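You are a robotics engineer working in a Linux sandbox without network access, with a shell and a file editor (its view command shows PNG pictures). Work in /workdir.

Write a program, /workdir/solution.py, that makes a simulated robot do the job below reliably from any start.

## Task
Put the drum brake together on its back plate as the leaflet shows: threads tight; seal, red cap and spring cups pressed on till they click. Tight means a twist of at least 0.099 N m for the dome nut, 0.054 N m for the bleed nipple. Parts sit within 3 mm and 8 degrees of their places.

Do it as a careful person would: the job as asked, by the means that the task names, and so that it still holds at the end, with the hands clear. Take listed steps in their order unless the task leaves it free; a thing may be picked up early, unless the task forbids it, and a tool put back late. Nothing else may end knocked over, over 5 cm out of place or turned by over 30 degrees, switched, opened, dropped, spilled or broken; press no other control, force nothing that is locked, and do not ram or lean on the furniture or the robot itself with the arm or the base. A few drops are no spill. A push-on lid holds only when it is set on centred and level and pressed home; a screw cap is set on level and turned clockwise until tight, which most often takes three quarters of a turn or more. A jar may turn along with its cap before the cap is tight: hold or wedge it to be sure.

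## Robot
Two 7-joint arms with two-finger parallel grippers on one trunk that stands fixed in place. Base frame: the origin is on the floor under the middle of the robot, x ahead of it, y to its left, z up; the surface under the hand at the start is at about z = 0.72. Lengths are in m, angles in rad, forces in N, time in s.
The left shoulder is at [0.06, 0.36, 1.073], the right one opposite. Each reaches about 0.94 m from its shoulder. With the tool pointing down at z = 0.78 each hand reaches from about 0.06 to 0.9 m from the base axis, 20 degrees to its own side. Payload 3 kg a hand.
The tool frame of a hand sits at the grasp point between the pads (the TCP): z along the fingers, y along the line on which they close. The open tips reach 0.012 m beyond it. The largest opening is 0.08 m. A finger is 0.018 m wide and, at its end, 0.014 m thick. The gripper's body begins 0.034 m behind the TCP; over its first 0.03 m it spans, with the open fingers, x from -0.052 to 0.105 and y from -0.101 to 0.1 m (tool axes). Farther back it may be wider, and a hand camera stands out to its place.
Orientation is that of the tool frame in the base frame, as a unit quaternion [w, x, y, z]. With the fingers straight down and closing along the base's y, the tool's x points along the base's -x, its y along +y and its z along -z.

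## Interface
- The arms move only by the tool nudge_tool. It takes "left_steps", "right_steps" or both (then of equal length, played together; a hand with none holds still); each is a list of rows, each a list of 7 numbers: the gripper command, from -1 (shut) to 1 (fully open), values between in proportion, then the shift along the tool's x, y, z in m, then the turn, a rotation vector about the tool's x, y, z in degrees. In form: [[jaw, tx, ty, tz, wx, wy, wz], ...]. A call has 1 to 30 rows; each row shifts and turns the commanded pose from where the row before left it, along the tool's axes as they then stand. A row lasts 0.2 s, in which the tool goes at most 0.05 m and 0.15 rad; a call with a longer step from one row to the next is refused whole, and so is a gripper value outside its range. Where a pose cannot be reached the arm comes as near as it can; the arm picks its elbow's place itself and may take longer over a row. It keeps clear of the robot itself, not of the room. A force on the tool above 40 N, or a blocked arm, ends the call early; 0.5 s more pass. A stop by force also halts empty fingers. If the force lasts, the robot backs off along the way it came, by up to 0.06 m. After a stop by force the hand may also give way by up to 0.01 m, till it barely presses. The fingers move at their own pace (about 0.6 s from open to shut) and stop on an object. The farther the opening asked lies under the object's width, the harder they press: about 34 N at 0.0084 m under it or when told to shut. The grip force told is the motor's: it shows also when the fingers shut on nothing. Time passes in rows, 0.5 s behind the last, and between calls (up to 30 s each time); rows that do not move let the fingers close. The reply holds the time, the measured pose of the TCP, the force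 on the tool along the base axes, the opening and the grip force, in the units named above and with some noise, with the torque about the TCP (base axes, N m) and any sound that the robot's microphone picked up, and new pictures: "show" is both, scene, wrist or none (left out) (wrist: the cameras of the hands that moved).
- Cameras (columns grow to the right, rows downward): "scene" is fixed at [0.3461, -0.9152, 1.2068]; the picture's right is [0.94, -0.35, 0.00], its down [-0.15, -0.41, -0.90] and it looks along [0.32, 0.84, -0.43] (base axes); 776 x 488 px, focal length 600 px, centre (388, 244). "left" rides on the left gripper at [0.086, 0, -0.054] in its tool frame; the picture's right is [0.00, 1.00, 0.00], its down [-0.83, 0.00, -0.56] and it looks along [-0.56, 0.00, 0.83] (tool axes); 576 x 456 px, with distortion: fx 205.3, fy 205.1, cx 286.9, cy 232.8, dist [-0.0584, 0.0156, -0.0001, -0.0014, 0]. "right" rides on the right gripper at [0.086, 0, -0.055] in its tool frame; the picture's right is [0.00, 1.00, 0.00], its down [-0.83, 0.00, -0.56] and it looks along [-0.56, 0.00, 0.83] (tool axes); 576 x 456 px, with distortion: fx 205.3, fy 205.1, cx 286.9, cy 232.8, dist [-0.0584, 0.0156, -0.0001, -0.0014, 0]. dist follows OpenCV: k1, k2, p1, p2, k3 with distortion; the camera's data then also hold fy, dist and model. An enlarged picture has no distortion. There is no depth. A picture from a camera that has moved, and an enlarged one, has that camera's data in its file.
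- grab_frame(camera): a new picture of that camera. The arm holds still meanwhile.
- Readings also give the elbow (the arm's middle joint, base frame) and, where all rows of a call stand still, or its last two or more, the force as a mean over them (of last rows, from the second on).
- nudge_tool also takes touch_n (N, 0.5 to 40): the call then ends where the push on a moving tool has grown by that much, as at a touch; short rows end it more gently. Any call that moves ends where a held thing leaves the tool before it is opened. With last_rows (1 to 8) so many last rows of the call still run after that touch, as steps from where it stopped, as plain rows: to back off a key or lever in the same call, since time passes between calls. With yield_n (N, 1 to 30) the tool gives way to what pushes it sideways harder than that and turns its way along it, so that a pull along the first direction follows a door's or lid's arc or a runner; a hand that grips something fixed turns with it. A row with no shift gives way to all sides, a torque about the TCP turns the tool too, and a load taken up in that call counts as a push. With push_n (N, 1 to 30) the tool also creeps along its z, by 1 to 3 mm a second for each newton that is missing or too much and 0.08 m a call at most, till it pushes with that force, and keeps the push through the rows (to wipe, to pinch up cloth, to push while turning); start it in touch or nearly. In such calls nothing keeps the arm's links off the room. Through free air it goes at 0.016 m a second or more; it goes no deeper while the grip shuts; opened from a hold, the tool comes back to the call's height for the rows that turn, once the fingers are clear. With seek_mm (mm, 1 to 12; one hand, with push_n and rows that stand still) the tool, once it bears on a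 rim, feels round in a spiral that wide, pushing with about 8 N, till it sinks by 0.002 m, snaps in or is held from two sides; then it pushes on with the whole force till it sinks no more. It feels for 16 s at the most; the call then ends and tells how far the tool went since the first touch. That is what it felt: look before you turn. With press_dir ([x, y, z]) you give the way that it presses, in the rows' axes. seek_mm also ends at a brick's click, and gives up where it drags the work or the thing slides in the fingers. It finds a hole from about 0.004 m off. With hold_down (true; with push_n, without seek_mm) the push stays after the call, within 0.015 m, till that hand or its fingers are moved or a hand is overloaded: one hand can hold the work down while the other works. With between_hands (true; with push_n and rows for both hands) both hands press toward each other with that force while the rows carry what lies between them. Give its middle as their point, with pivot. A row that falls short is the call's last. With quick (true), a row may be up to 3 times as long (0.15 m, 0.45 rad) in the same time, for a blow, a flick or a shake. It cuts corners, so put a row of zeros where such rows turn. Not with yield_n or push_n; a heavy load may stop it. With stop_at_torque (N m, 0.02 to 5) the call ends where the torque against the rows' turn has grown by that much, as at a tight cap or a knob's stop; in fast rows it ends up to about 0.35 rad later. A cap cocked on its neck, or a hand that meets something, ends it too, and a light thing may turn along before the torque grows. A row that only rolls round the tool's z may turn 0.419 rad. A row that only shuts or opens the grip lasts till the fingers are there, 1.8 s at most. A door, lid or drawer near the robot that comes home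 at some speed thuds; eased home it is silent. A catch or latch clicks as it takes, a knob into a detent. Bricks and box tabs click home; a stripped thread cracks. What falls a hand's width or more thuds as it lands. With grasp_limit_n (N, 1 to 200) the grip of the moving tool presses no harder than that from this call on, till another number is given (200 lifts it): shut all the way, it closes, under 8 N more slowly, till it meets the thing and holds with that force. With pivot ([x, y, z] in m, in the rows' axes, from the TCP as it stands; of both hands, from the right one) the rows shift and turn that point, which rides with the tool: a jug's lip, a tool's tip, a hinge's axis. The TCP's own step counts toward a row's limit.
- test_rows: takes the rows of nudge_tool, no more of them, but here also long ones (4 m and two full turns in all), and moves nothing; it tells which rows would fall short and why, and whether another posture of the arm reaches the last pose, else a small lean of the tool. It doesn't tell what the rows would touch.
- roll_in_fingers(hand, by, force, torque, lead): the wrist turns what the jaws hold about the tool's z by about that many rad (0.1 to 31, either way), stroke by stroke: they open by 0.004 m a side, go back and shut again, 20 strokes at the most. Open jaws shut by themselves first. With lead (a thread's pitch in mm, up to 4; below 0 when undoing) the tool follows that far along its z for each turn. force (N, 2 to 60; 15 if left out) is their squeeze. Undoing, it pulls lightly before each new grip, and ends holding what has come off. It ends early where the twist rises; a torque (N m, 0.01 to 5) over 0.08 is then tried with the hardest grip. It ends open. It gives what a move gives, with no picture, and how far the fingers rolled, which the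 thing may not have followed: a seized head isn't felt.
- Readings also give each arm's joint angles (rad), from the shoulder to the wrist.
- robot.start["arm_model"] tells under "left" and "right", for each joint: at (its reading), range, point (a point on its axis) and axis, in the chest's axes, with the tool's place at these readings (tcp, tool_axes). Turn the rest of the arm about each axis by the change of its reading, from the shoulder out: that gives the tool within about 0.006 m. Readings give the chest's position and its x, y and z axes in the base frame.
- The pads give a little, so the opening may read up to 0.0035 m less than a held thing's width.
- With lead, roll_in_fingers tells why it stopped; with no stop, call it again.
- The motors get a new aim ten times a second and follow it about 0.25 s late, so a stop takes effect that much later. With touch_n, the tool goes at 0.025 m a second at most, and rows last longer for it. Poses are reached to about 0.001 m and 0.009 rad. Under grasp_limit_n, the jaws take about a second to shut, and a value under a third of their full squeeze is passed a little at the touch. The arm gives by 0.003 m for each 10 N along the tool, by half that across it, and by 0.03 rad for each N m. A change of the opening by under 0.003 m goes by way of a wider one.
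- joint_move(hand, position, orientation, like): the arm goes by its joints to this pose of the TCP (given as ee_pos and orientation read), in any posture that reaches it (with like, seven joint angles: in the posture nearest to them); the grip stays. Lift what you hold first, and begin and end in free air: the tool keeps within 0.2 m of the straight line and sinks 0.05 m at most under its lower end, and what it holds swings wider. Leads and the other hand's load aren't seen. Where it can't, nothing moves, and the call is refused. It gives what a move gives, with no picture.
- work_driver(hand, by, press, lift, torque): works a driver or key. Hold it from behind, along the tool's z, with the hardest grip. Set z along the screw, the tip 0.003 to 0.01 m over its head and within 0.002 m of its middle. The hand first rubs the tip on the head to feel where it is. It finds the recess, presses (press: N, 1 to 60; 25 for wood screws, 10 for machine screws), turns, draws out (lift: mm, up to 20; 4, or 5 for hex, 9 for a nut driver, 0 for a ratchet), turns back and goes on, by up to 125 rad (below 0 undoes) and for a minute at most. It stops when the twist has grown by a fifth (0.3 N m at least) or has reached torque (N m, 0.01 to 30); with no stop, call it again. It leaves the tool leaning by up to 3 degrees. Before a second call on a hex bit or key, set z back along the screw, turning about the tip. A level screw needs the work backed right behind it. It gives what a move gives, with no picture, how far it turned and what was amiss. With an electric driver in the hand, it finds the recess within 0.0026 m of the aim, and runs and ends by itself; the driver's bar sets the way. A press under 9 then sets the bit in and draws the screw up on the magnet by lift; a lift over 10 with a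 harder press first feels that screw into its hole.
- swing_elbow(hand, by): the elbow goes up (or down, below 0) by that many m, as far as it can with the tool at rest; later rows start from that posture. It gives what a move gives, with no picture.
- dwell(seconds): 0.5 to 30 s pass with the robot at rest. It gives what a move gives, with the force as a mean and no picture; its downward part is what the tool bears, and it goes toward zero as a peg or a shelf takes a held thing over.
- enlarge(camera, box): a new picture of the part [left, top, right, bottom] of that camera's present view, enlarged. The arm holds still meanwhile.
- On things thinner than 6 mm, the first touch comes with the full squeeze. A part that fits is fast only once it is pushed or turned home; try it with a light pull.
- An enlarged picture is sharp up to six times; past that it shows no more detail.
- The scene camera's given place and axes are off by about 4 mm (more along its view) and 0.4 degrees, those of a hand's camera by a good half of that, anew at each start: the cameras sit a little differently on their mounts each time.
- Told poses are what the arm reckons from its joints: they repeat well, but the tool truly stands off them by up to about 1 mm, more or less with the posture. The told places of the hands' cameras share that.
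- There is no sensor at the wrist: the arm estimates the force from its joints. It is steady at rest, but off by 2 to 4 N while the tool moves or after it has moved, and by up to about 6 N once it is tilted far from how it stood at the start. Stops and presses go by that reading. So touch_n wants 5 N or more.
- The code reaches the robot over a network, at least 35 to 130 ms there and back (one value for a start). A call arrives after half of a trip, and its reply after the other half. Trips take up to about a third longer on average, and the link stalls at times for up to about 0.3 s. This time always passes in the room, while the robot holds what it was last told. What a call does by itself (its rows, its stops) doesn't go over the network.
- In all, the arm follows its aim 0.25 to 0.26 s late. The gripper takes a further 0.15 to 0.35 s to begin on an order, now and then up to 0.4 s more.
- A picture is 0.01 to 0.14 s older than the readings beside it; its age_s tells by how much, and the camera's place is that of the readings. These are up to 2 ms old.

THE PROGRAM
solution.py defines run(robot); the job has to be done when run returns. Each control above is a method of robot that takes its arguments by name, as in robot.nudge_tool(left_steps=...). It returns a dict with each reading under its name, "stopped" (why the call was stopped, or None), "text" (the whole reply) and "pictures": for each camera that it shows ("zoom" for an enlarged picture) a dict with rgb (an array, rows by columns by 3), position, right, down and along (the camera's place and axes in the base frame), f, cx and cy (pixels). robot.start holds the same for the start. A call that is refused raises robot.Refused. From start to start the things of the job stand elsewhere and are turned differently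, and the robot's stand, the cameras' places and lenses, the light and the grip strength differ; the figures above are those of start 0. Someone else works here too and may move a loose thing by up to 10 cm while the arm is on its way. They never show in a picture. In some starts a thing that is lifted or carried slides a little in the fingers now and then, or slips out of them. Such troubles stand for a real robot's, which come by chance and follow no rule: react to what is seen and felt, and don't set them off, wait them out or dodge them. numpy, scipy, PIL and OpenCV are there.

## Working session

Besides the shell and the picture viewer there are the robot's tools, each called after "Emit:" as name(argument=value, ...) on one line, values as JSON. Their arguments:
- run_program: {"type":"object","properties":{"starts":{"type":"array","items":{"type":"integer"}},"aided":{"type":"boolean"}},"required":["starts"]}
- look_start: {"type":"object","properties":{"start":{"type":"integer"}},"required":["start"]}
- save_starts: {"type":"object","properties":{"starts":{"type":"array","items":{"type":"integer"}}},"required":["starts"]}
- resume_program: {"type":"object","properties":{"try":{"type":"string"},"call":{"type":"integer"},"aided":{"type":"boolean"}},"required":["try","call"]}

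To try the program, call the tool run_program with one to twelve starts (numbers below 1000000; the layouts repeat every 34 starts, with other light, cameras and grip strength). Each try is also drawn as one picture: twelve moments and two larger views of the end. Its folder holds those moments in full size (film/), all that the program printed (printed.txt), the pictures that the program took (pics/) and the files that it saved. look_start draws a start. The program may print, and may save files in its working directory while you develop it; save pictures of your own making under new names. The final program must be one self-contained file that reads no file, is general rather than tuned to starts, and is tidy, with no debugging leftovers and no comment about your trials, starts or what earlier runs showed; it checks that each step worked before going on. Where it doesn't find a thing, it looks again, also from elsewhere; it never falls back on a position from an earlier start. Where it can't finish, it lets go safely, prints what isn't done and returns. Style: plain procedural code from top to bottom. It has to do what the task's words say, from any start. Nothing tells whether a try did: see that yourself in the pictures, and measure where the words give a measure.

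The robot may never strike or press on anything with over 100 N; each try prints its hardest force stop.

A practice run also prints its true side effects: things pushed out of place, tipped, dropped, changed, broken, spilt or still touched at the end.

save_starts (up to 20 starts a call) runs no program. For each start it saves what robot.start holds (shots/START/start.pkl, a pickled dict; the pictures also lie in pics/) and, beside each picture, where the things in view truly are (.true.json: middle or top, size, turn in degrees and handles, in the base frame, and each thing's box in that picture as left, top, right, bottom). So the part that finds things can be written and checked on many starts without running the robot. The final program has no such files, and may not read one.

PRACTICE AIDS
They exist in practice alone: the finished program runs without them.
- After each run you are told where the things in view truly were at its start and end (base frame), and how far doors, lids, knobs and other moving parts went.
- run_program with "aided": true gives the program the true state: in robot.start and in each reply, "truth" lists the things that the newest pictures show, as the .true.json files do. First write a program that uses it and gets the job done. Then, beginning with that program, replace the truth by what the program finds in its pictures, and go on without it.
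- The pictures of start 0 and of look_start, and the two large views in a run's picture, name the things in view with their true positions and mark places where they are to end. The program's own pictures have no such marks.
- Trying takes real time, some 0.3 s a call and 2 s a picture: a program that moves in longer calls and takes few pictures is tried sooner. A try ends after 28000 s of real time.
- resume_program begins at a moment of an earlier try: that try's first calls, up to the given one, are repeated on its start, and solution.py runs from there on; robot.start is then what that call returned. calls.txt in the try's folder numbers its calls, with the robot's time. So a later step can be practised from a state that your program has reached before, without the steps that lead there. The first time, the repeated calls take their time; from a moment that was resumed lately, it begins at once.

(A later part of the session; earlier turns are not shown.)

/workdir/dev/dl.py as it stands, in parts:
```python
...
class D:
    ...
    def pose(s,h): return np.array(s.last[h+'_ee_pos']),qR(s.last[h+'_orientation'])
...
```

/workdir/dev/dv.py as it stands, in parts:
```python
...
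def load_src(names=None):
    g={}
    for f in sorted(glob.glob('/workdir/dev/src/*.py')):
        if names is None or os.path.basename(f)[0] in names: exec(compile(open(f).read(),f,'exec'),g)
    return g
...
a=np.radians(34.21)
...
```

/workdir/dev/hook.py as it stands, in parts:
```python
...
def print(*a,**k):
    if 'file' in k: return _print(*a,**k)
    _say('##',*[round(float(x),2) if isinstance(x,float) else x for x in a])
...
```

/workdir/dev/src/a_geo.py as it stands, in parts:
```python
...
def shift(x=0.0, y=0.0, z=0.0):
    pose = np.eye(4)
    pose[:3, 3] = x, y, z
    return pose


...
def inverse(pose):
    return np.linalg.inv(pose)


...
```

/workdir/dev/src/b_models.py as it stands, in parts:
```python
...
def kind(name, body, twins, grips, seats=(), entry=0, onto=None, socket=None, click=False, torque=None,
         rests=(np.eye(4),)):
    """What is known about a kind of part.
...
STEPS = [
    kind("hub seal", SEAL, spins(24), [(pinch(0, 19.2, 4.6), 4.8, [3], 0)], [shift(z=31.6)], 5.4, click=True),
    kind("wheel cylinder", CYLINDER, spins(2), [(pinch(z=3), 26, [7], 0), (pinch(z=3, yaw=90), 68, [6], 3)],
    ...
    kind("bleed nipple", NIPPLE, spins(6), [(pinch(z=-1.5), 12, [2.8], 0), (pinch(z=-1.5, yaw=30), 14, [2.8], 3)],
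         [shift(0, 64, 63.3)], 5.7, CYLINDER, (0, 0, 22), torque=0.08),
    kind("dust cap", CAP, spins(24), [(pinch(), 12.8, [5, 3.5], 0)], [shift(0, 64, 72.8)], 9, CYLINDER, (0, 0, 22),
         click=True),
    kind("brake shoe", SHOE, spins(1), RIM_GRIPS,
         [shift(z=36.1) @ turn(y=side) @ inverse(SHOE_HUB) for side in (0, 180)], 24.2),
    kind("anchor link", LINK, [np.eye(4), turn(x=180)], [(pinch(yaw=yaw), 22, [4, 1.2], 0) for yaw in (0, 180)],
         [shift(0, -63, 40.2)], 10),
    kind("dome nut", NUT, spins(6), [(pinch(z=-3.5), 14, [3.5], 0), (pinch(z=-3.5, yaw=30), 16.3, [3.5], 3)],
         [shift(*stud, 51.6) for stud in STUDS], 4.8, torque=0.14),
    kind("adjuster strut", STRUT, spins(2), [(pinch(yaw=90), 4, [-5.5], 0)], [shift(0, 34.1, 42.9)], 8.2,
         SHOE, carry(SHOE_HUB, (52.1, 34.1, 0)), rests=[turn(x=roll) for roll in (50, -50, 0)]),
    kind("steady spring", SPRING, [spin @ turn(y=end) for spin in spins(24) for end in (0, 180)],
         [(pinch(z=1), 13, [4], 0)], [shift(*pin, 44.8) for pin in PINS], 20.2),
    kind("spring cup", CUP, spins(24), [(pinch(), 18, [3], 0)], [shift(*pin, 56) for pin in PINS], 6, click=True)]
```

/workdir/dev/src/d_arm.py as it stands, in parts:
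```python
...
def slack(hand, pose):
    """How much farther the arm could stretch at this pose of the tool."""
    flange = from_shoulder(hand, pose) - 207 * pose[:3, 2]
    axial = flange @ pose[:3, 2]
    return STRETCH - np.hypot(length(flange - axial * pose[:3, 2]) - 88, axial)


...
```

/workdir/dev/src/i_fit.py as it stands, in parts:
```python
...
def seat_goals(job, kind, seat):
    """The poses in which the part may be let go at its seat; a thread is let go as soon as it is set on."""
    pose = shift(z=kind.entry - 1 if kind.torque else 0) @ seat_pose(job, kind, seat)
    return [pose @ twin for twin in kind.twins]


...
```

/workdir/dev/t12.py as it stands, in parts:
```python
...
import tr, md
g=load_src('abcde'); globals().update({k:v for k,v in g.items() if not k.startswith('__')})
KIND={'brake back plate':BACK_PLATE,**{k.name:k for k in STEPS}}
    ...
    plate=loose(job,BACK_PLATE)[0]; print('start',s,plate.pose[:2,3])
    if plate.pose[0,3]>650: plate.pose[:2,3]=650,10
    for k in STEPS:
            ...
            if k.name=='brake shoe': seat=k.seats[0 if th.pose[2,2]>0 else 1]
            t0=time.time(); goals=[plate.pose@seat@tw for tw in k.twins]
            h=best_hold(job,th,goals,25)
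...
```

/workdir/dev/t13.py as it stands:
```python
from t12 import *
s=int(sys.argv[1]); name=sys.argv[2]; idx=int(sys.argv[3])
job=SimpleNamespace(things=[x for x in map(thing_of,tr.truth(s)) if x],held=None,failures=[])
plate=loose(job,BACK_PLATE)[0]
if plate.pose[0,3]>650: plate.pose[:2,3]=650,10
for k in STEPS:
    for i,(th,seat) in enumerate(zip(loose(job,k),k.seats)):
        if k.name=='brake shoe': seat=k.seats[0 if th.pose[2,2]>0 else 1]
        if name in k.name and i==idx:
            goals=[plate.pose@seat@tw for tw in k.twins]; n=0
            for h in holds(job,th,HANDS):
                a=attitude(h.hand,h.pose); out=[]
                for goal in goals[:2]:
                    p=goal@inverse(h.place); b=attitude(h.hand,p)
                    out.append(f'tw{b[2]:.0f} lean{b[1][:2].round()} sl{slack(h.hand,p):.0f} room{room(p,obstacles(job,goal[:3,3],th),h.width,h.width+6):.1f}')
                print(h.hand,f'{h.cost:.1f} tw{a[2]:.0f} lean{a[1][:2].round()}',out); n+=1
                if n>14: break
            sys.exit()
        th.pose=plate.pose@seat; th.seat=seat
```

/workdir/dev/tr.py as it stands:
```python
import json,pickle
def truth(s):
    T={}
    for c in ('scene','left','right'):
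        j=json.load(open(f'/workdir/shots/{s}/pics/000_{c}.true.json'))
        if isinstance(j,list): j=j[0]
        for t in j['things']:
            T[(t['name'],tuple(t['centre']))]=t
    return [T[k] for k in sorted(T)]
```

Emit:
run_program(starts=[0,4,14,17], aided=true)

```text
start 0: the program ran to its end; ended at 610 s after 318 calls; force stops 0; side effects: none; picture: runs/017_start0/film.png
truly, at the start (base frame, m): brake back plate middle [0.681, -0.092, 0.75], turned 95.0 degrees; brake shoe middle [0.576, 0.311, 0.744], turned 84.0 degrees; steady spring middle [0.655, -0.332, 0.736], turned -26.0 degrees; brake shoe middle [0.566, 0.219, 0.744], turned -96.0 degrees; steady spring middle [0.483, -0.062, 0.727], turned -6.0 degrees; adjuster strut middle [0.531, 0.04, 0.729], turned 19.0 degrees; anchor link middle [0.594, -0.449, 0.741], turned -92.0 degrees; wheel cylinder middle [0.467, -0.205, 0.742], turned -165.0 degrees; dome nut middle [0.483, -0.148, 0.728], turned 121.0 degrees; spring cup middle [0.536, -0.395, 0.739], turned -92.0 degrees; dome nut middle [0.645, -0.263, 0.737], turned 8.0 degrees; spring cup middle [0.534, -0.457, 0.739], turned -92.0 degrees; bleed nipple middle [0.448, -0.385, 0.731], turned -38.0 degrees; dust cap middle [0.809, -0.448, 0.727], turned -2.0 degrees; hub seal middle [0.444, -0.011, 0.726], turned 166.0 degrees; spring board middle [0.597, -0.366, 0.729], turned -92.0 degrees
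truly, at the end (base frame, m): brake back plate middle [0.615, -0.063, 0.75], turned 92.0 degrees; brake shoe middle [0.62, -0.109, 0.757], turned -87.0 degrees; steady spring middle [0.655, -0.332, 0.736], turned -26.0 degrees; brake shoe middle [0.617, -0.017, 0.757], turned 92.0 degrees; steady spring middle [0.483, -0.062, 0.727], turned -6.0 degrees; adjuster strut middle [0.531, 0.04, 0.729], turned 19.0 degrees; anchor link middle [0.678, -0.06, 0.761], turned 93.0 degrees; wheel cylinder middle [0.552, -0.066, 0.756], turned -89.0 degrees; dome nut middle [0.679, -0.082, 0.772], turned 153.0 degrees; spring cup middle [0.536, -0.395, 0.739], turned -92.0 degrees; dome nut middle [0.645, -0.263, 0.737], turned 8.0 degrees; spring cup middle [0.534, -0.457, 0.739], turned -92.0 degrees; bleed nipple middle [0.552, -0.066, 0.785], turned 175.0 degrees; dust cap middle [0.552, -0.066, 0.794], turned 45.0 degrees; hub seal middle [0.615, -0.063, 0.753], turned 151.0 degrees; pebble middle [0.95, -0.227, 0.725], turned 53.0 degrees
tions)
  File "solution.py", line 509, in follow
    reply = order(job, "nudge_tool", **{hand + "_steps": rows[first:first + 30]}, **options)
  File "solution.py", line 1219, in order
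    try: r=_order(job,control,**k)
           ~~~~~~^^^^^^^^^^^^^^^^^
  File "solution.py", line 464, in order
    reply = getattr(job.robot, control)(**arguments)
           ~~~~~~~~~~~~^^
Refused: row 1 steps farther than a row can; nothing moved

start 4: the program ran to its end; ended at 28 s after 18 calls; force stops 0; side effects: none; picture: runs/017_start4/film.png
truly, at the start (base frame, m): brake back plate middle [0.499, -0.062, 0.75], turned -174.0 degrees; brake shoe middle [0.597, 0.296, 0.744], turned 85.0 degrees; steady spring middle [0.517, -0.252, 0.736], turned -53.0 degrees; brake shoe middle [0.59, 0.205, 0.744], turned -95.0 degrees; steady spring middle [0.682, -0.072, 0.727], turned 41.0 degrees; adjuster strut middle [0.579, 0.428, 0.731], turned 132.0 degrees; anchor link middle [0.605, -0.433, 0.741], turned -90.0 degrees; wheel cylinder middle [0.458, -0.363, 0.742], turned -57.0 degrees; dome nut middle [0.791, -0.44, 0.728], turned 91.0 degrees; spring cup middle [0.545, -0.381, 0.739], turned -90.0 degrees; dome nut middle [0.628, -0.269, 0.737], turned -27.0 degrees; spring cup middle [0.545, -0.443, 0.739], turned -90.0 degrees; bleed nipple middle [0.575, -0.333, 0.74], turned 83.0 degrees; dust cap middle [0.634, -0.149, 0.727], turned 105.0 degrees; hub seal middle [0.368, -0.36, 0.726], turned 25.0 degrees; shoe board middle [0.59, 0.209, 0.731], turned -95.0 degrees
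truly, at the end (base frame, m): brake back plate middle [0.499, -0.062, 0.75], turned -174.0 degrees; brake shoe middle [0.597, 0.296, 0.744], turned 85.0 degrees; steady spring middle [0.517, -0.252, 0.736], turned -53.0 degrees; brake shoe middle [0.59, 0.205, 0.744], turned -95.0 degrees; steady spring middle [0.682, -0.072, 0.727], turned 41.0 degrees; adjuster strut middle [0.579, 0.428, 0.731], turned 132.0 degrees; anchor link middle [0.605, -0.433, 0.741], turned -90.0 degrees; wheel cylinder middle [0.458, -0.363, 0.742], turned -57.0 degrees; dome nut middle [0.791, -0.44, 0.728], turned 91.0 degrees; spring cup middle [0.545, -0.381, 0.739], turned -90.0 degrees; dome nut middle [0.628, -0.269, 0.737], turned -27.0 degrees; spring cup middle [0.545, -0.443, 0.739], turned -90.0 degrees; bleed nipple middle [0.575, -0.333, 0.74], turned 83.0 degrees; dust cap middle [0.634, -0.149, 0.727], turned 105.0 degrees; hub seal middle [0.511, -0.095, 0.755], turned 36.0 degrees; shoe board middle [0.59, 0.209, 0.731], turned -95.0 degrees

start 14: the program ran to its end; ended at 190 s after 110 calls; force stops 0; side effects: none; picture: runs/017_start14/film.png
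truly, at the start (base frame, m): brake back plate middle [0.776, 0.099, 0.75], turned -90.0 degrees; brake shoe middle [0.634, 0.478, 0.744], turned 102.0 degrees; steady spring middle [0.525, 0.211, 0.727], turned 111.0 degrees; brake shoe middle [0.653, 0.388, 0.744], turned -78.0 degrees; steady spring middle [0.765, -0.162, 0.736], turned -124.0 degrees; adjuster strut middle [0.652, 0.203, 0.729], turned -5.0 degrees; anchor link middle [0.705, -0.283, 0.741], turned -90.0 degrees; wheel cylinder middle [0.679, -0.372, 0.742], turned -90.0 degrees; dome nut middle [0.778, -0.062, 0.728], turned 141.0 degrees; spring cup middle [0.645, -0.231, 0.739], turned -90.0 degrees; dome nut middle [0.772, -0.381, 0.728], turned 150.0 degrees; spring cup middle [0.645, -0.293, 0.739], turned -90.0 degrees; bleed nipple middle [0.593, -0.083, 0.726], turned 147.0 degrees; dust cap middle [0.56, -0.241, 0.727], turned 24.0 degrees; hub seal middle [0.57, 0.014, 0.726], turned 87.0 degrees; shoe board middle [0.652, 0.392, 0.731], turned -78.0 degrees
truly, at the end (base frame, m): brake back plate middle [0.62, 0.043, 0.75], turned -92.0 degrees; brake shoe middle [0.634, 0.478, 0.744], turned 102.0 degrees; steady spring middle [0.525, 0.211, 0.727], turned 111.0 degrees; brake shoe middle [0.653, 0.388, 0.744], turned -78.0 degrees; steady spring middle [0.765, -0.162, 0.736], turned -124.0 degrees; adjuster strut middle [0.652, 0.203, 0.729], turned -5.0 degrees; anchor link middle [0.705, -0.283, 0.741], turned -90.0 degrees; wheel cylinder middle [0.685, 0.042, 0.756], turned -91.0 degrees; dome nut middle [0.778, -0.062, 0.728], turned 141.0 degrees; spring cup middle [0.645, -0.231, 0.739], turned -90.0 degrees; dome nut middle [0.772, -0.381, 0.728], turned 150.0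 degrees; spring cup middle [0.645, -0.293, 0.739], turned -90.0 degrees; bleed nipple middle [0.593, -0.083, 0.726], turned 147.0 degrees; dust cap middle [0.56, -0.241, 0.727], turned 24.0 degrees; hub seal middle [0.62, 0.043, 0.753], turned 119.0 degrees; spring board middle [0.705, -0.2, 0.729], turned -90.0 degrees

start 17: the program ran to its end; ended at 256 s after 161 calls; force stops 1, the hardest at 40 N; side effects: none; picture: runs/017_start17/film.png
truly, at the start (base frame, m): brake back plate middle [0.757, -0.061, 0.75], turned -150.0 degrees; brake shoe middle [0.61, 0.323, 0.744], turned 89.0 degrees; steady spring middle [0.5, -0.102, 0.727], turned 122.0 degrees; brake shoe middle [0.609, 0.231, 0.744], turned -91.0 degrees; steady spring middle [0.577, -0.197, 0.727], turned 68.0 degrees; adjuster strut middle [0.632, 0.12, 0.745], turned 0.0 degrees; anchor link middle [0.655, -0.433, 0.741], turned -90.0 degrees; wheel cylinder middle [0.802, -0.262, 0.742], turned 31.0 degrees; dome nut middle [0.716, -0.182, 0.727], turned 71.0 degrees; spring cup middle [0.595, -0.381, 0.739], turned -90.0 degrees; dome nut middle [0.648, -0.216, 0.728], turned 3.0 degrees; spring cup middle [0.595, -0.443, 0.739], turned -90.0 degrees; bleed nipple middle [0.501, -0.239, 0.731], turned 111.0 degrees; dust cap middle [0.529, -0.308, 0.727], turned -73.0 degrees; hub seal middle [0.475, -0.369, 0.726], turned 109.0 degrees; shoe board middle [0.609, 0.235, 0.731], turned -91.0 degrees
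truly, at the end (base frame, m): brake back plate middle [0.63, -0.023, 0.75], turned -151.0 degrees; brake shoe middle [0.61, 0.323, 0.744], turned 89.0 degrees; steady spring middle [0.5, -0.102, 0.727], turned 122.0 degrees; brake shoe middle [0.609, 0.231, 0.744], turned -91.0 degrees; steady spring middle [0.577, -0.197, 0.727], turned 68.0 degrees; adjuster strut middle [0.632, 0.12, 0.745], turned 0.0 degrees; anchor link middle [0.655, -0.433, 0.741], turned -90.0 degrees; wheel cylinder middle [0.661, -0.079, 0.756], turned 27.0 degrees; dome nut middle [0.716, -0.182, 0.727], turned 71.0 degrees; spring cup middle [0.595, -0.381, 0.739], turned -90.0 degrees; dome nut middle [0.648, -0.216, 0.728], turned 3.0 degrees; spring cup middle [0.595, -0.443, 0.739], turned -90.0 degrees; bleed nipple middle [0.661, -0.079, 0.789], turned -16.0 degrees; dust cap middle [0.39, -0.166, 0.727], turned -48.0 degrees; hub seal middle [0.63, -0.023, 0.753], turned 134.0 degrees; spring board middle [0.655, -0.35, 0.729], turned -90.0 degrees
```

```bash
cd /workdir/runs; for d in 017_*; do echo "--- $d"; grep '^##' $d/log.txt | cut -c4-110 | grep -v 'stroke.*None' | tr '\n' ';' | sed 's/;==/\n==/g; s/  */ /g' | cut -c1-520; echo; done
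```

```text
--- 017_start0
drag [-70. 30. 0.] [];drag [0. 0. 0.] []
== hub seal [444. -11. 726.] call 23; plan ('right', np.float64(0.011478983867264998), np.float64(1.1291958112159073)); over 0.58; press 10 [614.5 -63.5 769.7]; press 15 [614.6 -63.4 769.7]; press 20 [614.7 -63.4 769.7]; press 25 [614.8 -63.3 769.6]; press 30 [614.9 -63.3 769.6]; tips False; seen True; seated [-0.13 -0.1 1.01 0.14 0.05 -1.01]
== wheel cylinder [ 467. -205. 742.] call 56; plan ('right', np.float64(0.2999040156683128), np.float64(0.1062606682310747)); over 0.19; seen True; seated [ 0.1 -0.51 -0.23 -0.15 0.3 0.17]
== bleed nipple [ 448. -385. 731.] call 77; plan ('right', np.float64(0.09751708843026151), np.float64(0.14707806408210955)); over -0.35; stroke 9 10.8 10.8 33.38 [548.3 -60. 794.9] stopped in row 7 (right hand): the torque grew by the amoun; again 10.8 33.06 stopped in row 2 (right hand): the torque grew by the amount asked; the commanded pose ; again 11.0 32.64 stopped in row 2 (right hand): the torque grew by the amount asked; the commanded pose ; again 11.0 32.12 stopped in row 3 (right hand): the torque grew b
== dust cap [ 809. -448. 727.] call 148; plan ('right', np.float64(2.036070471841435), np.float64(0.9321624187655201)); over 1.64; press 10 [550.8 -66.2 801.9]; press 15 [550.9 -66.2 801.9]; press 20 [551.1 -66.1 801.9]; press 25 [551.4 -65.9 802. ]; press 30 [551.4 -65.8 801.8]; pressed over 0.14; press 10 [551.7 -65.8 812.3]; press 15 [552.1 -65.7 812.3]; press 20 [551.7 -65.6 812.2]; press 25 [552.2 -65.5 812.3]; press 30 [552.9 -65.3 812.1]; tips False; seen True; seated [ 0.59 0.03 0.9 0.26 -0.17 -0.82]
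== brake shoe [566. 219. 744.] call 186; plan ('right', np.float64(0.6272689364376257), np.float64(0.9370763896706712)); over 0.91; seen True; seated [ 0.11 -0.46 0.63 0.19 0.13 -0.15]
== brake shoe [576. 311. 744.] call 210; plan ('left', np.float64(0.4932917745411217), np.float64(2.3143754562237895)); over 1.14; seen True; seated [ 0.26 -0.18 1.29 0.66 -0.86 0.12]
== anchor link [ 594. -449. 741.] call 232; plan ('right', np.float64(2.444792940250951), np.float64(0.9874714229673593)); over 0.79; seen True; seated [ 0.6 -0.2 0.43 -0.27 0.14 -0.24]
== dome nut [ 483. -148. 728.] call 259; plan ('right', np.float64(1.7031828853322448), np.float64(0.16442191834322006)); over 0.92;CRASH Traceback (most recent call last):;

--- 017_start14
drag [-110. -60. 0.] ['hub seal'];drag [-110. -60. 0.] [];drag [-50. 0. 0.] [];drag [0. 0. 0.] []
== hub seal [465. 14. 726.] call 50; plan ('right', np.float64(0.1621693190757425), np.float64(1.1516626694910848)); over 0.43; press 10 [620.9 43.3 771.3]; press 15 [621. 43.4 771.3]; press 20 [621.2 43.5 771.3]; press 25 [621.2 43.4 771.3]; press 30 [621.3 43.5 771.2]; tips False; seen True; seated [0.33 0.02 0.54 0.22 0.08 1.31]
== wheel cylinder [ 679. -372. 742.] call 85; plan ('right', np.float64(0.26142982769205486), np.float64(0.8206447588402455)); over 0.18; seen True; seated [ 0.58 -0.54 0.01 -0.22 -0.02 0.01]
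== bleed nipple [593. -83. 726.] call 108; plan None;there is no way to take hold of the bleed nipple;

--- 017_start17
drag [-130. 40. 0.] [];drag [0. 0. 0.] []
== hub seal [ 475. -369. 726.] call 18; plan ('right', np.float64(0.01742867029326582), np.float64(1.1397737328448307)); over 0.42; press 10 [629.8 -22.9 771.3]; press 15 [629.9 -22.8 771.3]; press 20 [630. -22.8 771.3]; press 25 [630.1 -22.7 771. ]; press 30 [630.2 -22.7 771. ]; tips False; seen True; seated [0.17 0.21 0.68 0.18 0.02 0.82]
== wheel cylinder [ 802. -262. 742.] call 52; plan ('right', np.float64(0.491222300555593), np.float64(0.303753207886513)); over -0.17; seen True; seated [-0.24 -0.26 -0.41 -0.09 0.04 -0.26]
== bleed nipple [ 501. -239. 731.] call 72; plan ('right', np.float64(0.046767191668453056), np.float64(0.13679199686904964)); over 0.22; stroke 0 11.1 11.1 -49.93 [661.1 -80.1 796.3] stopped in row 18 (right hand): the torque grew by the amo; again 11.1 -61.95 None; again 11.1 -73.88 None; again 11.1 -85.86 None; seen True; seated [-0.03 -0.62 0.19 -0.17 -0.06 75.38]
== dust cap [ 529. -308. 727.] call 107; plan None; plan None; plan None;there is no way to take hold of the dust cap;

--- 017_start4
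drag [0. 0. 0.] []
== hub seal [ 368. -360. 726.] call 6; plan ('right', np.float64(0.03923656079986425), np.float64(1.0818706174771033));the right arm was stopped on its way: stopped in row 17 (right hand): the held thing left the tool; the com;
```

```bash
cd /workdir/runs; grep -ih 'sound\|click\|thud\|heard' 017_*/log.txt | cut -c1-250 | head; echo; awk '/== hub seal/{p=1} /== wheel/{p=0} p' 017_start0/log.txt | tail -32 | cut -c1-170 | grep -v 'steps=2 \['| head -24; echo; tail -8 017_start4/log.txt | cut -c1-300; echo; awk '/== bleed/{p=1} p' 017_start17/log.txt | grep -v 'steps=2 \[' | sed -n '12,36p' | cut -c1-220
```

```text
c40 t65 nudge right_steps=9 touch_n=6 [596.5 -59.1 765.1] F [-0.5  1.3  1. ] w4.3 heard: snap | stopped in row 9 (right hand): the force on the tool changed by as much as was asked; the commanded pose now lies on the row's line, as far along as the t
c166 t301 nudge right_steps=8 push_n=10 [550.8 -66.2 801.9] F [-2.4 -1.7 11.2] w12.0 heard: snap
c69 t118 nudge right_steps=9 touch_n=6 [601.9  43.8 767.6] F [-0.4  1.6 -1.2] w4.3 heard: snap | stopped in row 9 (right hand): the force on the tool changed by as much as was asked; the commanded pose now lies on the row's line, as far along as the 
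c35 t58 nudge right_steps=10 touch_n=6 [612.  -17.3 766.1] F [-0.2  0.8  2.6] w4.3 heard: snap | stopped in row 10 (right hand): the force on the tool changed by as much as was asked; the commanded pose now lies on the row's line, as far along as the

   fit hub seal v[34] sight_held met 0.70 step [-0.08 -0.1   0.1   0.09  0.14  0.68] at [614.77 -63.48 766.57] 0.2s
   fit back plate v[34, 35] sight_plate met 0.68 step [ 0.3   0.17 -0.12  0.17 -0.02 -0.15] at [614.61 -63.52 719.25] 0.3s
c40 t65 nudge right_steps=9 touch_n=6 [596.5 -59.1 765.1] F [-0.5  1.3  1. ] w4.3 heard: snap | stopped in row 9 (right hand): the force on the tool changed by as much as
##    over 0.58
c41 t66 nudge right_steps=1 [596.4 -59.1 765.1] F [-0.6 -0.2  2. ] w10.3 
c42 t68 nudge right_steps=5 [596.9 -59.4 791. ] F [ 0.8  0.7 -1.1] w10.3 
   fit hub seal v[43] sight met 0.72 step [ 0.03 -0.34  0.26  0.   -0.13 -0.06] at [614.47 -63.73 751.68] 0.2s
c44 t69 nudge right_steps=1 [596.9 -59.4 791. ] F [ 0.7  0.7 -0.9] w28.3 
c45 t71 nudge right_steps=6 [614.3 -63.5 778. ] F [-0.2 -0.4  2.5] w28.3 
c49 t76 nudge right_steps=15 touch_n=6 [614.4 -63.5 769.8] F [-1.1 -1.4  2.4] w28.3 stopped in row 6 (right hand): the force on the tool changed by as much as was asked; 
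c50 t78 nudge right_steps=8 push_n=10 [614.5 -63.5 769.7] F [-4.9 -3.3 10. ] w28.6 
##    press 10 [614.5 -63.5 769.7]
c51 t80 nudge right_steps=8 push_n=15 [614.6 -63.4 769.7] F [-6.2 -4.3 14.6] w28.6 
##    press 15 [614.6 -63.4 769.7]
c52 t82 nudge right_steps=8 push_n=20 [614.7 -63.4 769.7] F [-8.9 -5.8 20.6] w28.6 
##    press 20 [614.7 -63.4 769.7]
c53 t85 nudge right_steps=8 push_n=25 [614.8 -63.3 769.6] F [-12.2  -7.6  26.6] w28.6 
##    press 25 [614.8 -63.3 769.6]
c54 t87 nudge right_steps=8 push_n=30 [614.9 -63.3 769.6] F [-13.   -7.3  28.1] w28.6 
##    press 30 [614.9 -63.3 769.6]
##    tips False
c55 t88 nudge right_steps=5 [614.7 -63.4 781.5] F [-1.4 -1.5 -2.1] w28.3 
   fit hub seal v[56] sight met 0.70 step [-0.13 -0.1   1.01  0.14  0.05 -1.01] at [614.51 -63.58 751.86] 0.2s
##    seen True

c11 t18 nudge right_steps=2 [ 351.9 -348.4  749.8] F [ 0.8 -0.1  0.1] w17.1 
c12 t19 nudge right_steps=4 touch_n=8 [ 351.5 -348.6  739.3] F [-1.2  0.3  1.1] w17.1 
c13 t20 nudge right_steps=1 [ 351.5 -348.6  739.4] F [-1.5  0.6  1. ] w4.6 
c14 t22 nudge right_steps=6 [ 351.4 -348.1  761.4] F [-0.2 -0.4  0.6] w4.6 
   fit hub seal v[15] sight_held met 0.67 step [-0.31  0.51  0.02 -0.25 -0.41  1.  ] at [ 367.06 -358.3   748.  ] 0.1s
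c16 t26 nudge right_steps=18 [481.6 -58.6 820.8] F [-0.4  0.1  0.4] w0.0 stopped in row 17 (right hand): the held thing left the tool; the commanded pose is now the measured one
## the right arm was stopped on its way: stopped in row 17 (right hand): the held thing left the tool; the commanded pose is now the measured one
c17 t28 nudge right_steps=7 [481.3 -59.5 860.4] F [-1.1  1.5  0.4] w0.0 

   fit back plate v[83, 84] sight_plate met 0.70 step [-0.41  0.03 -0.46 -0.04 -0.12 -0.14] at [629.83 -22.83 720.44] 0.6s
   fit wheel cylinder v[83, 84] sight_seated met 0.61 step [ 0.47  0.37  0.28  0.51  0.14 -0.03] at [661.   -78.65 755.94] 0.2s
c89 t134 nudge right_steps=10 touch_n=6 [660.9 -79.4 797.9] F [ 1.9 -0.7  1.3] w10.8 stops so far: 1, the hardest at 40 N | stopped in row 10 (right hand): the force on the tool changed by as much as was asked; the comma
##    over 0.22
c90 t135 nudge right_steps=1 [661.  -79.4 798. ] F [ 1.5 -1.   1.7] w17.8 stops so far: 1, the hardest at 40 N
c91 t137 nudge right_steps=5 [660.5 -80.1 821.4] F [0.3 0.5 1.4] w17.8 stops so far: 1, the hardest at 40 N
   fit bleed nipple v[92] sight met 0.66 step [-0.31 -0.12 -0.11  0.35  0.07 -0.4 ] at [660.74 -78.93 788.69] 0.5s
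c93 t139 nudge right_steps=1 [660.6 -80.1 821.3] F [0.  0.5 1.4] w21.6 stops so far: 1, the hardest at 40 N
c94 t142 nudge right_steps=14 [660.5 -78.7 816.7] F [ 0.8 -0.1  0.6] w21.6 stops so far: 1, the hardest at 40 N
c98 t146 nudge right_steps=1 [660.7 -78.9 808.4] F [-0.5  0.  -0.3] w21.6 stops so far: 1, the hardest at 40 N
c99 t148 nudge right_steps=7 touch_n=8 [660.8 -78.7 796.6] F [-0.8  0.  -0.6] w21.6 stops so far: 1, the hardest at 40 N
c100 t149 nudge right_steps=1 [660.8 -78.8 796.7] F [-0.8 -0.5 -0.5] w11.1 stops so far: 1, the hardest at 40 N
c101 t153 nudge right_steps=23 stop_at_torque=0.08 [661.1 -80.1 796.3] F [-0.1 -2.1  1. ] w11.1 stops so far: 1, the hardest at 40 N | stopped in row 18 (right hand): the torque grew by the amount asked; the commanded po
##    stroke 0 11.1 11.1 -49.93 [661.1 -80.1 796.3] stopped in row 18 (right hand): the torque grew by the amount asked; the commanded pose is now the measured one
c102 t155 nudge right_steps=8 stop_at_torque=0.08 [661.  -80.1 796.3] F [-0.1 -0.8  1.7] w11.1 stops so far: 1, the hardest at 40 N
##    again 11.1 -61.95 None
c103 t158 nudge right_steps=8 stop_at_torque=0.08 [661.1 -80.  796.1] F [-0.3  0.5  1.2] w11.1 stops so far: 1, the hardest at 40 N
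##    again 11.1 -73.88 None
c104 t160 nudge right_steps=8 stop_at_torque=0.08 [660.9 -80.  796.2] F [-0.5  0.   3. ] w11.1 stops so far: 1, the hardest at 40 N
##    again 11.1 -85.86 None
c105 t161 nudge right_steps=1 [660.9 -80.  796.1] F [-0.8 -0.1  2.9] w21.9 stops so far: 1, the hardest at 40 N
c106 t162 nudge right_steps=5 [661.1 -79.9 821.7] F [-2.2 -0.7  2.1] w21.9 stops so far: 1, the hardest at 40 N
   fit bleed nipple v[107] sight met 0.78 step [ 0.3  -0.45  0.19 -0.13 -0.28  0.16] at [661.03 -79.38 788.77] 0.4s
##    seen True
##    seated [-0.03 -0.62  0.19 -0.17 -0.06 75.38]
```

```bash
cd /workdir/runs; grep -B4 -m1 'stops so far' 017_start17/log.txt | cut -c1-260; echo; awk '/== bleed/{p=1} /== dust/{p=0} p' 017_start0/log.txt | grep 'fit \|stroke\|touch_n=6' | cut -c1-140; grep -A12 '== dust' 017_start0/log.txt | grep 'fit' | cut -c1-140|head -3;  awk '/== dust/{p=1} /== brake/{p=0} p' 017_start0/log.txt | grep 'sight met\|plate' | cut -c1-140; grep -c . 017_start0/calls.txt; awk '/== dome/{p=1} p' 017_start0/log.txt | grep 'fit ' | tail -3 | cut -c1-140
```

```text
##    press 25 [630.1 -22.7 771. ]
c50 t80 nudge right_steps=8 push_n=30 [630.2 -22.7 771. ] F [-13.1  -4.9  29.4] w28.6 
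##    press 30 [630.2 -22.7 771. ]
##    tips False
c51 t81 nudge right_steps=5 [630.4 -22.8 771.2] F [-2.2  0.   1.5] w28.1 stops so far: 1, the hardest at 40 N | stopped in row 2 (right hand): the force on the tool passed its limit at 40 N (the readings are from after the stop); the commanded pose is now the 

   fit bleed nipple v[80] sight met 0.79 step [-0.45 -0.15 -0.35  0.12 -0.18 -0.27] at [ 447.55 -385.15  730.65] 0.3s
   fit bleed nipple v[86] sight_held met 0.69 step [ 0.26  0.08  0.33  0.22 -0.5  -0.01] at [ 447.97 -385.03  753.18] 0.3s
   fit bleed nipple v[88] sight_held met 0.65 step [-0.    0.2  -0.18 -0.5  -0.04  0.08] at [549.96 -65.99 804.5 ] 0.4s
   fit back plate v[88, 89] sight_plate met 0.70 step [-0.3   0.01  0.08 -0.04  0.13  0.09] at [614.39 -63.12 719.83] 0.3s
   fit wheel cylinder v[88, 89] sight_seated met 0.67 step [ 0.17  0.09  0.42  0.09 -0.32  0.13] at [550.67 -66.1  755.44] 0.1s
c94 t143 nudge right_steps=10 touch_n=6 [550.7 -65.8 794.5] F [0.3 0.1 2.9] w11.0 stopped in row 9 (right hand): the force on the tool chang
   fit bleed nipple v[97] sight met 0.70 step [-0.27 -0.33  0.09  0.1  -0.03  0.07] at [550.42 -65.99 787.49] 0.5s
##    stroke 0 11.0 11.0 -103.53 [551.5 -67.4 794.6] None
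##    stroke 1 11.0 11.0 -103.66 [552.8 -66.8 794.6] None
##    stroke 2 11.0 11.0 -103.84 [553.  -67.1 794.6] None
##    stroke 3 10.8 10.8 -103.66 [553.  -67.9 794.5] None
##    stroke 4 10.8 10.8 -103.96 [552.4 -68.7 794.3] None
##    stroke 5 10.8 10.8 -103.81 [553.3 -68.6 794.7] None
##    stroke 6 10.8 10.8 -104.09 [554.3 -67.7 794.5] None
##    stroke 7 10.8 10.8 -103.92 [554.9 -69.3 795.1] None
##    stroke 8 10.8 10.8 -103.9 [555.6 -69.1 794.9] None
##    stroke 9 10.8 10.8 33.38 [548.3 -60.  794.9] stopped in row 7 (right hand): the torque grew by the amount asked; the commanded pose is
   fit bleed nipple v[148] sight met 0.68 step [ 0.44 -0.48 -3.68  0.11  0.14  4.72] at [550.87 -66.47 784.07] 0.5s
   fit dust cap v[151] sight met 0.87 step [ 0.04 -0.13 -1.47  0.13 -0.1   1.57] at [ 809.04 -448.13  725.53] 0.1s
   fit dust cap v[157] sight_held met 0.82 step [ 0.52  0.46 -0.98  0.19  0.48 -0.08] at [ 809.66 -447.78  747.05] 0.1s
   fit dust cap v[159] sight_held met 0.69 step [-0.02 -0.35  0.08  0.13 -0.62 -0.48] at [549.29 -66.05 811.84] 0.1s
   fit dust cap v[151] sight met 0.87 step [ 0.04 -0.13 -1.47  0.13 -0.1   1.57] at [ 809.04 -448.13  725.53] 0.1s
   fit back plate v[159, 160] sight_plate met 0.74 step [-0.09  0.16 -0.67  0.09  0.2  -0.15] at [614.31 -62.96 719.16] 0.3s
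   fit dust cap v[173] sight met 0.73 step [-0.53 -0.54  0.33  0.15  0.07  0.86] at [550.84 -65.9  792.57] 0.2s
   fit dust cap v[186] sight met 0.78 step [ 0.59  0.03  0.9   0.26 -0.17 -0.82] at [551.02 -66.1  793.  ] 0.2s
317
   fit dome nut v[270] sight_held met 0.59 step [ 0.01 -0.16  0.14  0.05 -0.04 -0.19] at [679.17 -81.83 790.92] 0.4s
   fit back plate v[270, 271] sight_plate met 0.62 step [ 0.44  0.21 -0.25 -0.04 -0.09  0.02] at [614.84 -62.75 719.2 ] 0.5s
   fit dome nut v[279] sight met 0.76 step [-0.32 -0.15 -0.3   0.04 -0.1   0.54] at [678.22 -81.64 775.13] 0.5s
```

```bash
cd /workdir/dev; python3 - <<'E'
p='src/b_models.py'; s=open(p).read()
s=s.replace('[shift(z=31.6)], 5.4','[shift(z=32.3)], 4.8').replace('[shift(0, 64, 63.3)], 5.7','[shift(0, 64, 64.8)], 4.2').replace('[shift(0, 64, 72.8)]','[shift(0, 64, 73.5)]')
s=s.replace('STUDS], 4.8, torque','STUDS], 5.3, torque').replace('shift(z=36.1) @','shift(z=36.4) @').replace('[shift(0, -63, 40.2)]','[shift(0, -63, 40.5)]').replace('shift(0, 34.1, 42.9)','shift(0, 34.1, 43.2)').replace('shift(*pin, 44.8)','shift(*pin, 45.4)')
open(p,'w').write(s)
s=open('t12.py').read().replace("load_src('abcde')","load_src('abcdefghij')").replace('goals=[plate.pose@seat@tw for tw in k.twins]','job.plate=plate; goals=seat_goals(job,k,seat)')
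s=s.replace("if plate.pose[0,3]>650: plate.pose[:2,3]=650,10","""job.plate=plate; exec(open('src/k_run.py').read(),g); tgt,bl=g['drag_target'](job); print('  drag',tgt,[b.kind.name for b in bl]); plate.pose[:2,3]=tgt""")
s=s.replace("            if h:\n","            if h and h.total<7: pass\n            elif h:\n")
open('t12.py','w').write(s)
s=open('t13.py').read().replace('goals=[plate.pose@seat@tw for tw in k.twins]','job.plate=plate; goals=seat_goals(job,k,seat)').replace("if plate.pose[0,3]>650: plate.pose[:2,3]=650,10","""job.plate=plate; exec(open('src/k_run.py').read(),g); tgt,bl=g['drag_target'](job); plate.pose[:2,3]=tgt""")
s=s.replace("for goal in goals[:2]:","for goal in sorted(goals,key=lambda g:-slack(h.hand,g@inverse(h.place)))[:3]:").replace("lean{a[1][:2].round()}',out","lean{a[1][:2].round()} z{h.pose[2,3]:.1f}',*out")
open('t13.py','w').write(s)
E
python3 t13.py 14 nipple 0; python3 t13.py 17 nut 0 | tail -8
```

```text
right 7.1 tw34 lean[ -0. -30.] z735.4 tw159 lean[-0. 60.] sl203 room0.0 tw99 lean[-0. 60.] sl198 room0.0 tw-141 lean[-0. 60.] sl90 room0.0
right 10.7 tw-146 lean[ 0. 30.] z735.4 tw-21 lean[  0. -60.] sl203 room-12.3 tw-81 lean[  0. -60.] sl198 room-12.3 tw39 lean[  0. -60.] sl90 room-12.3
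right 12.3 tw-146 lean[ 0. 40.] z734.5 tw-21 lean[  0. -50.] sl203 room0.0 tw-81 lean[  0. -50.] sl196 room0.2 tw39 lean[  0. -50.] sl100 room0.0
right 13.5 tw-145 lean[ 0. 50.] z735.0 tw-21 lean[ -0. -40.] sl199 room0.0 tw-81 lean[ -0. -40.] sl191 room3.5 tw39 lean[ -0. -40.] sl109 room0.0
```

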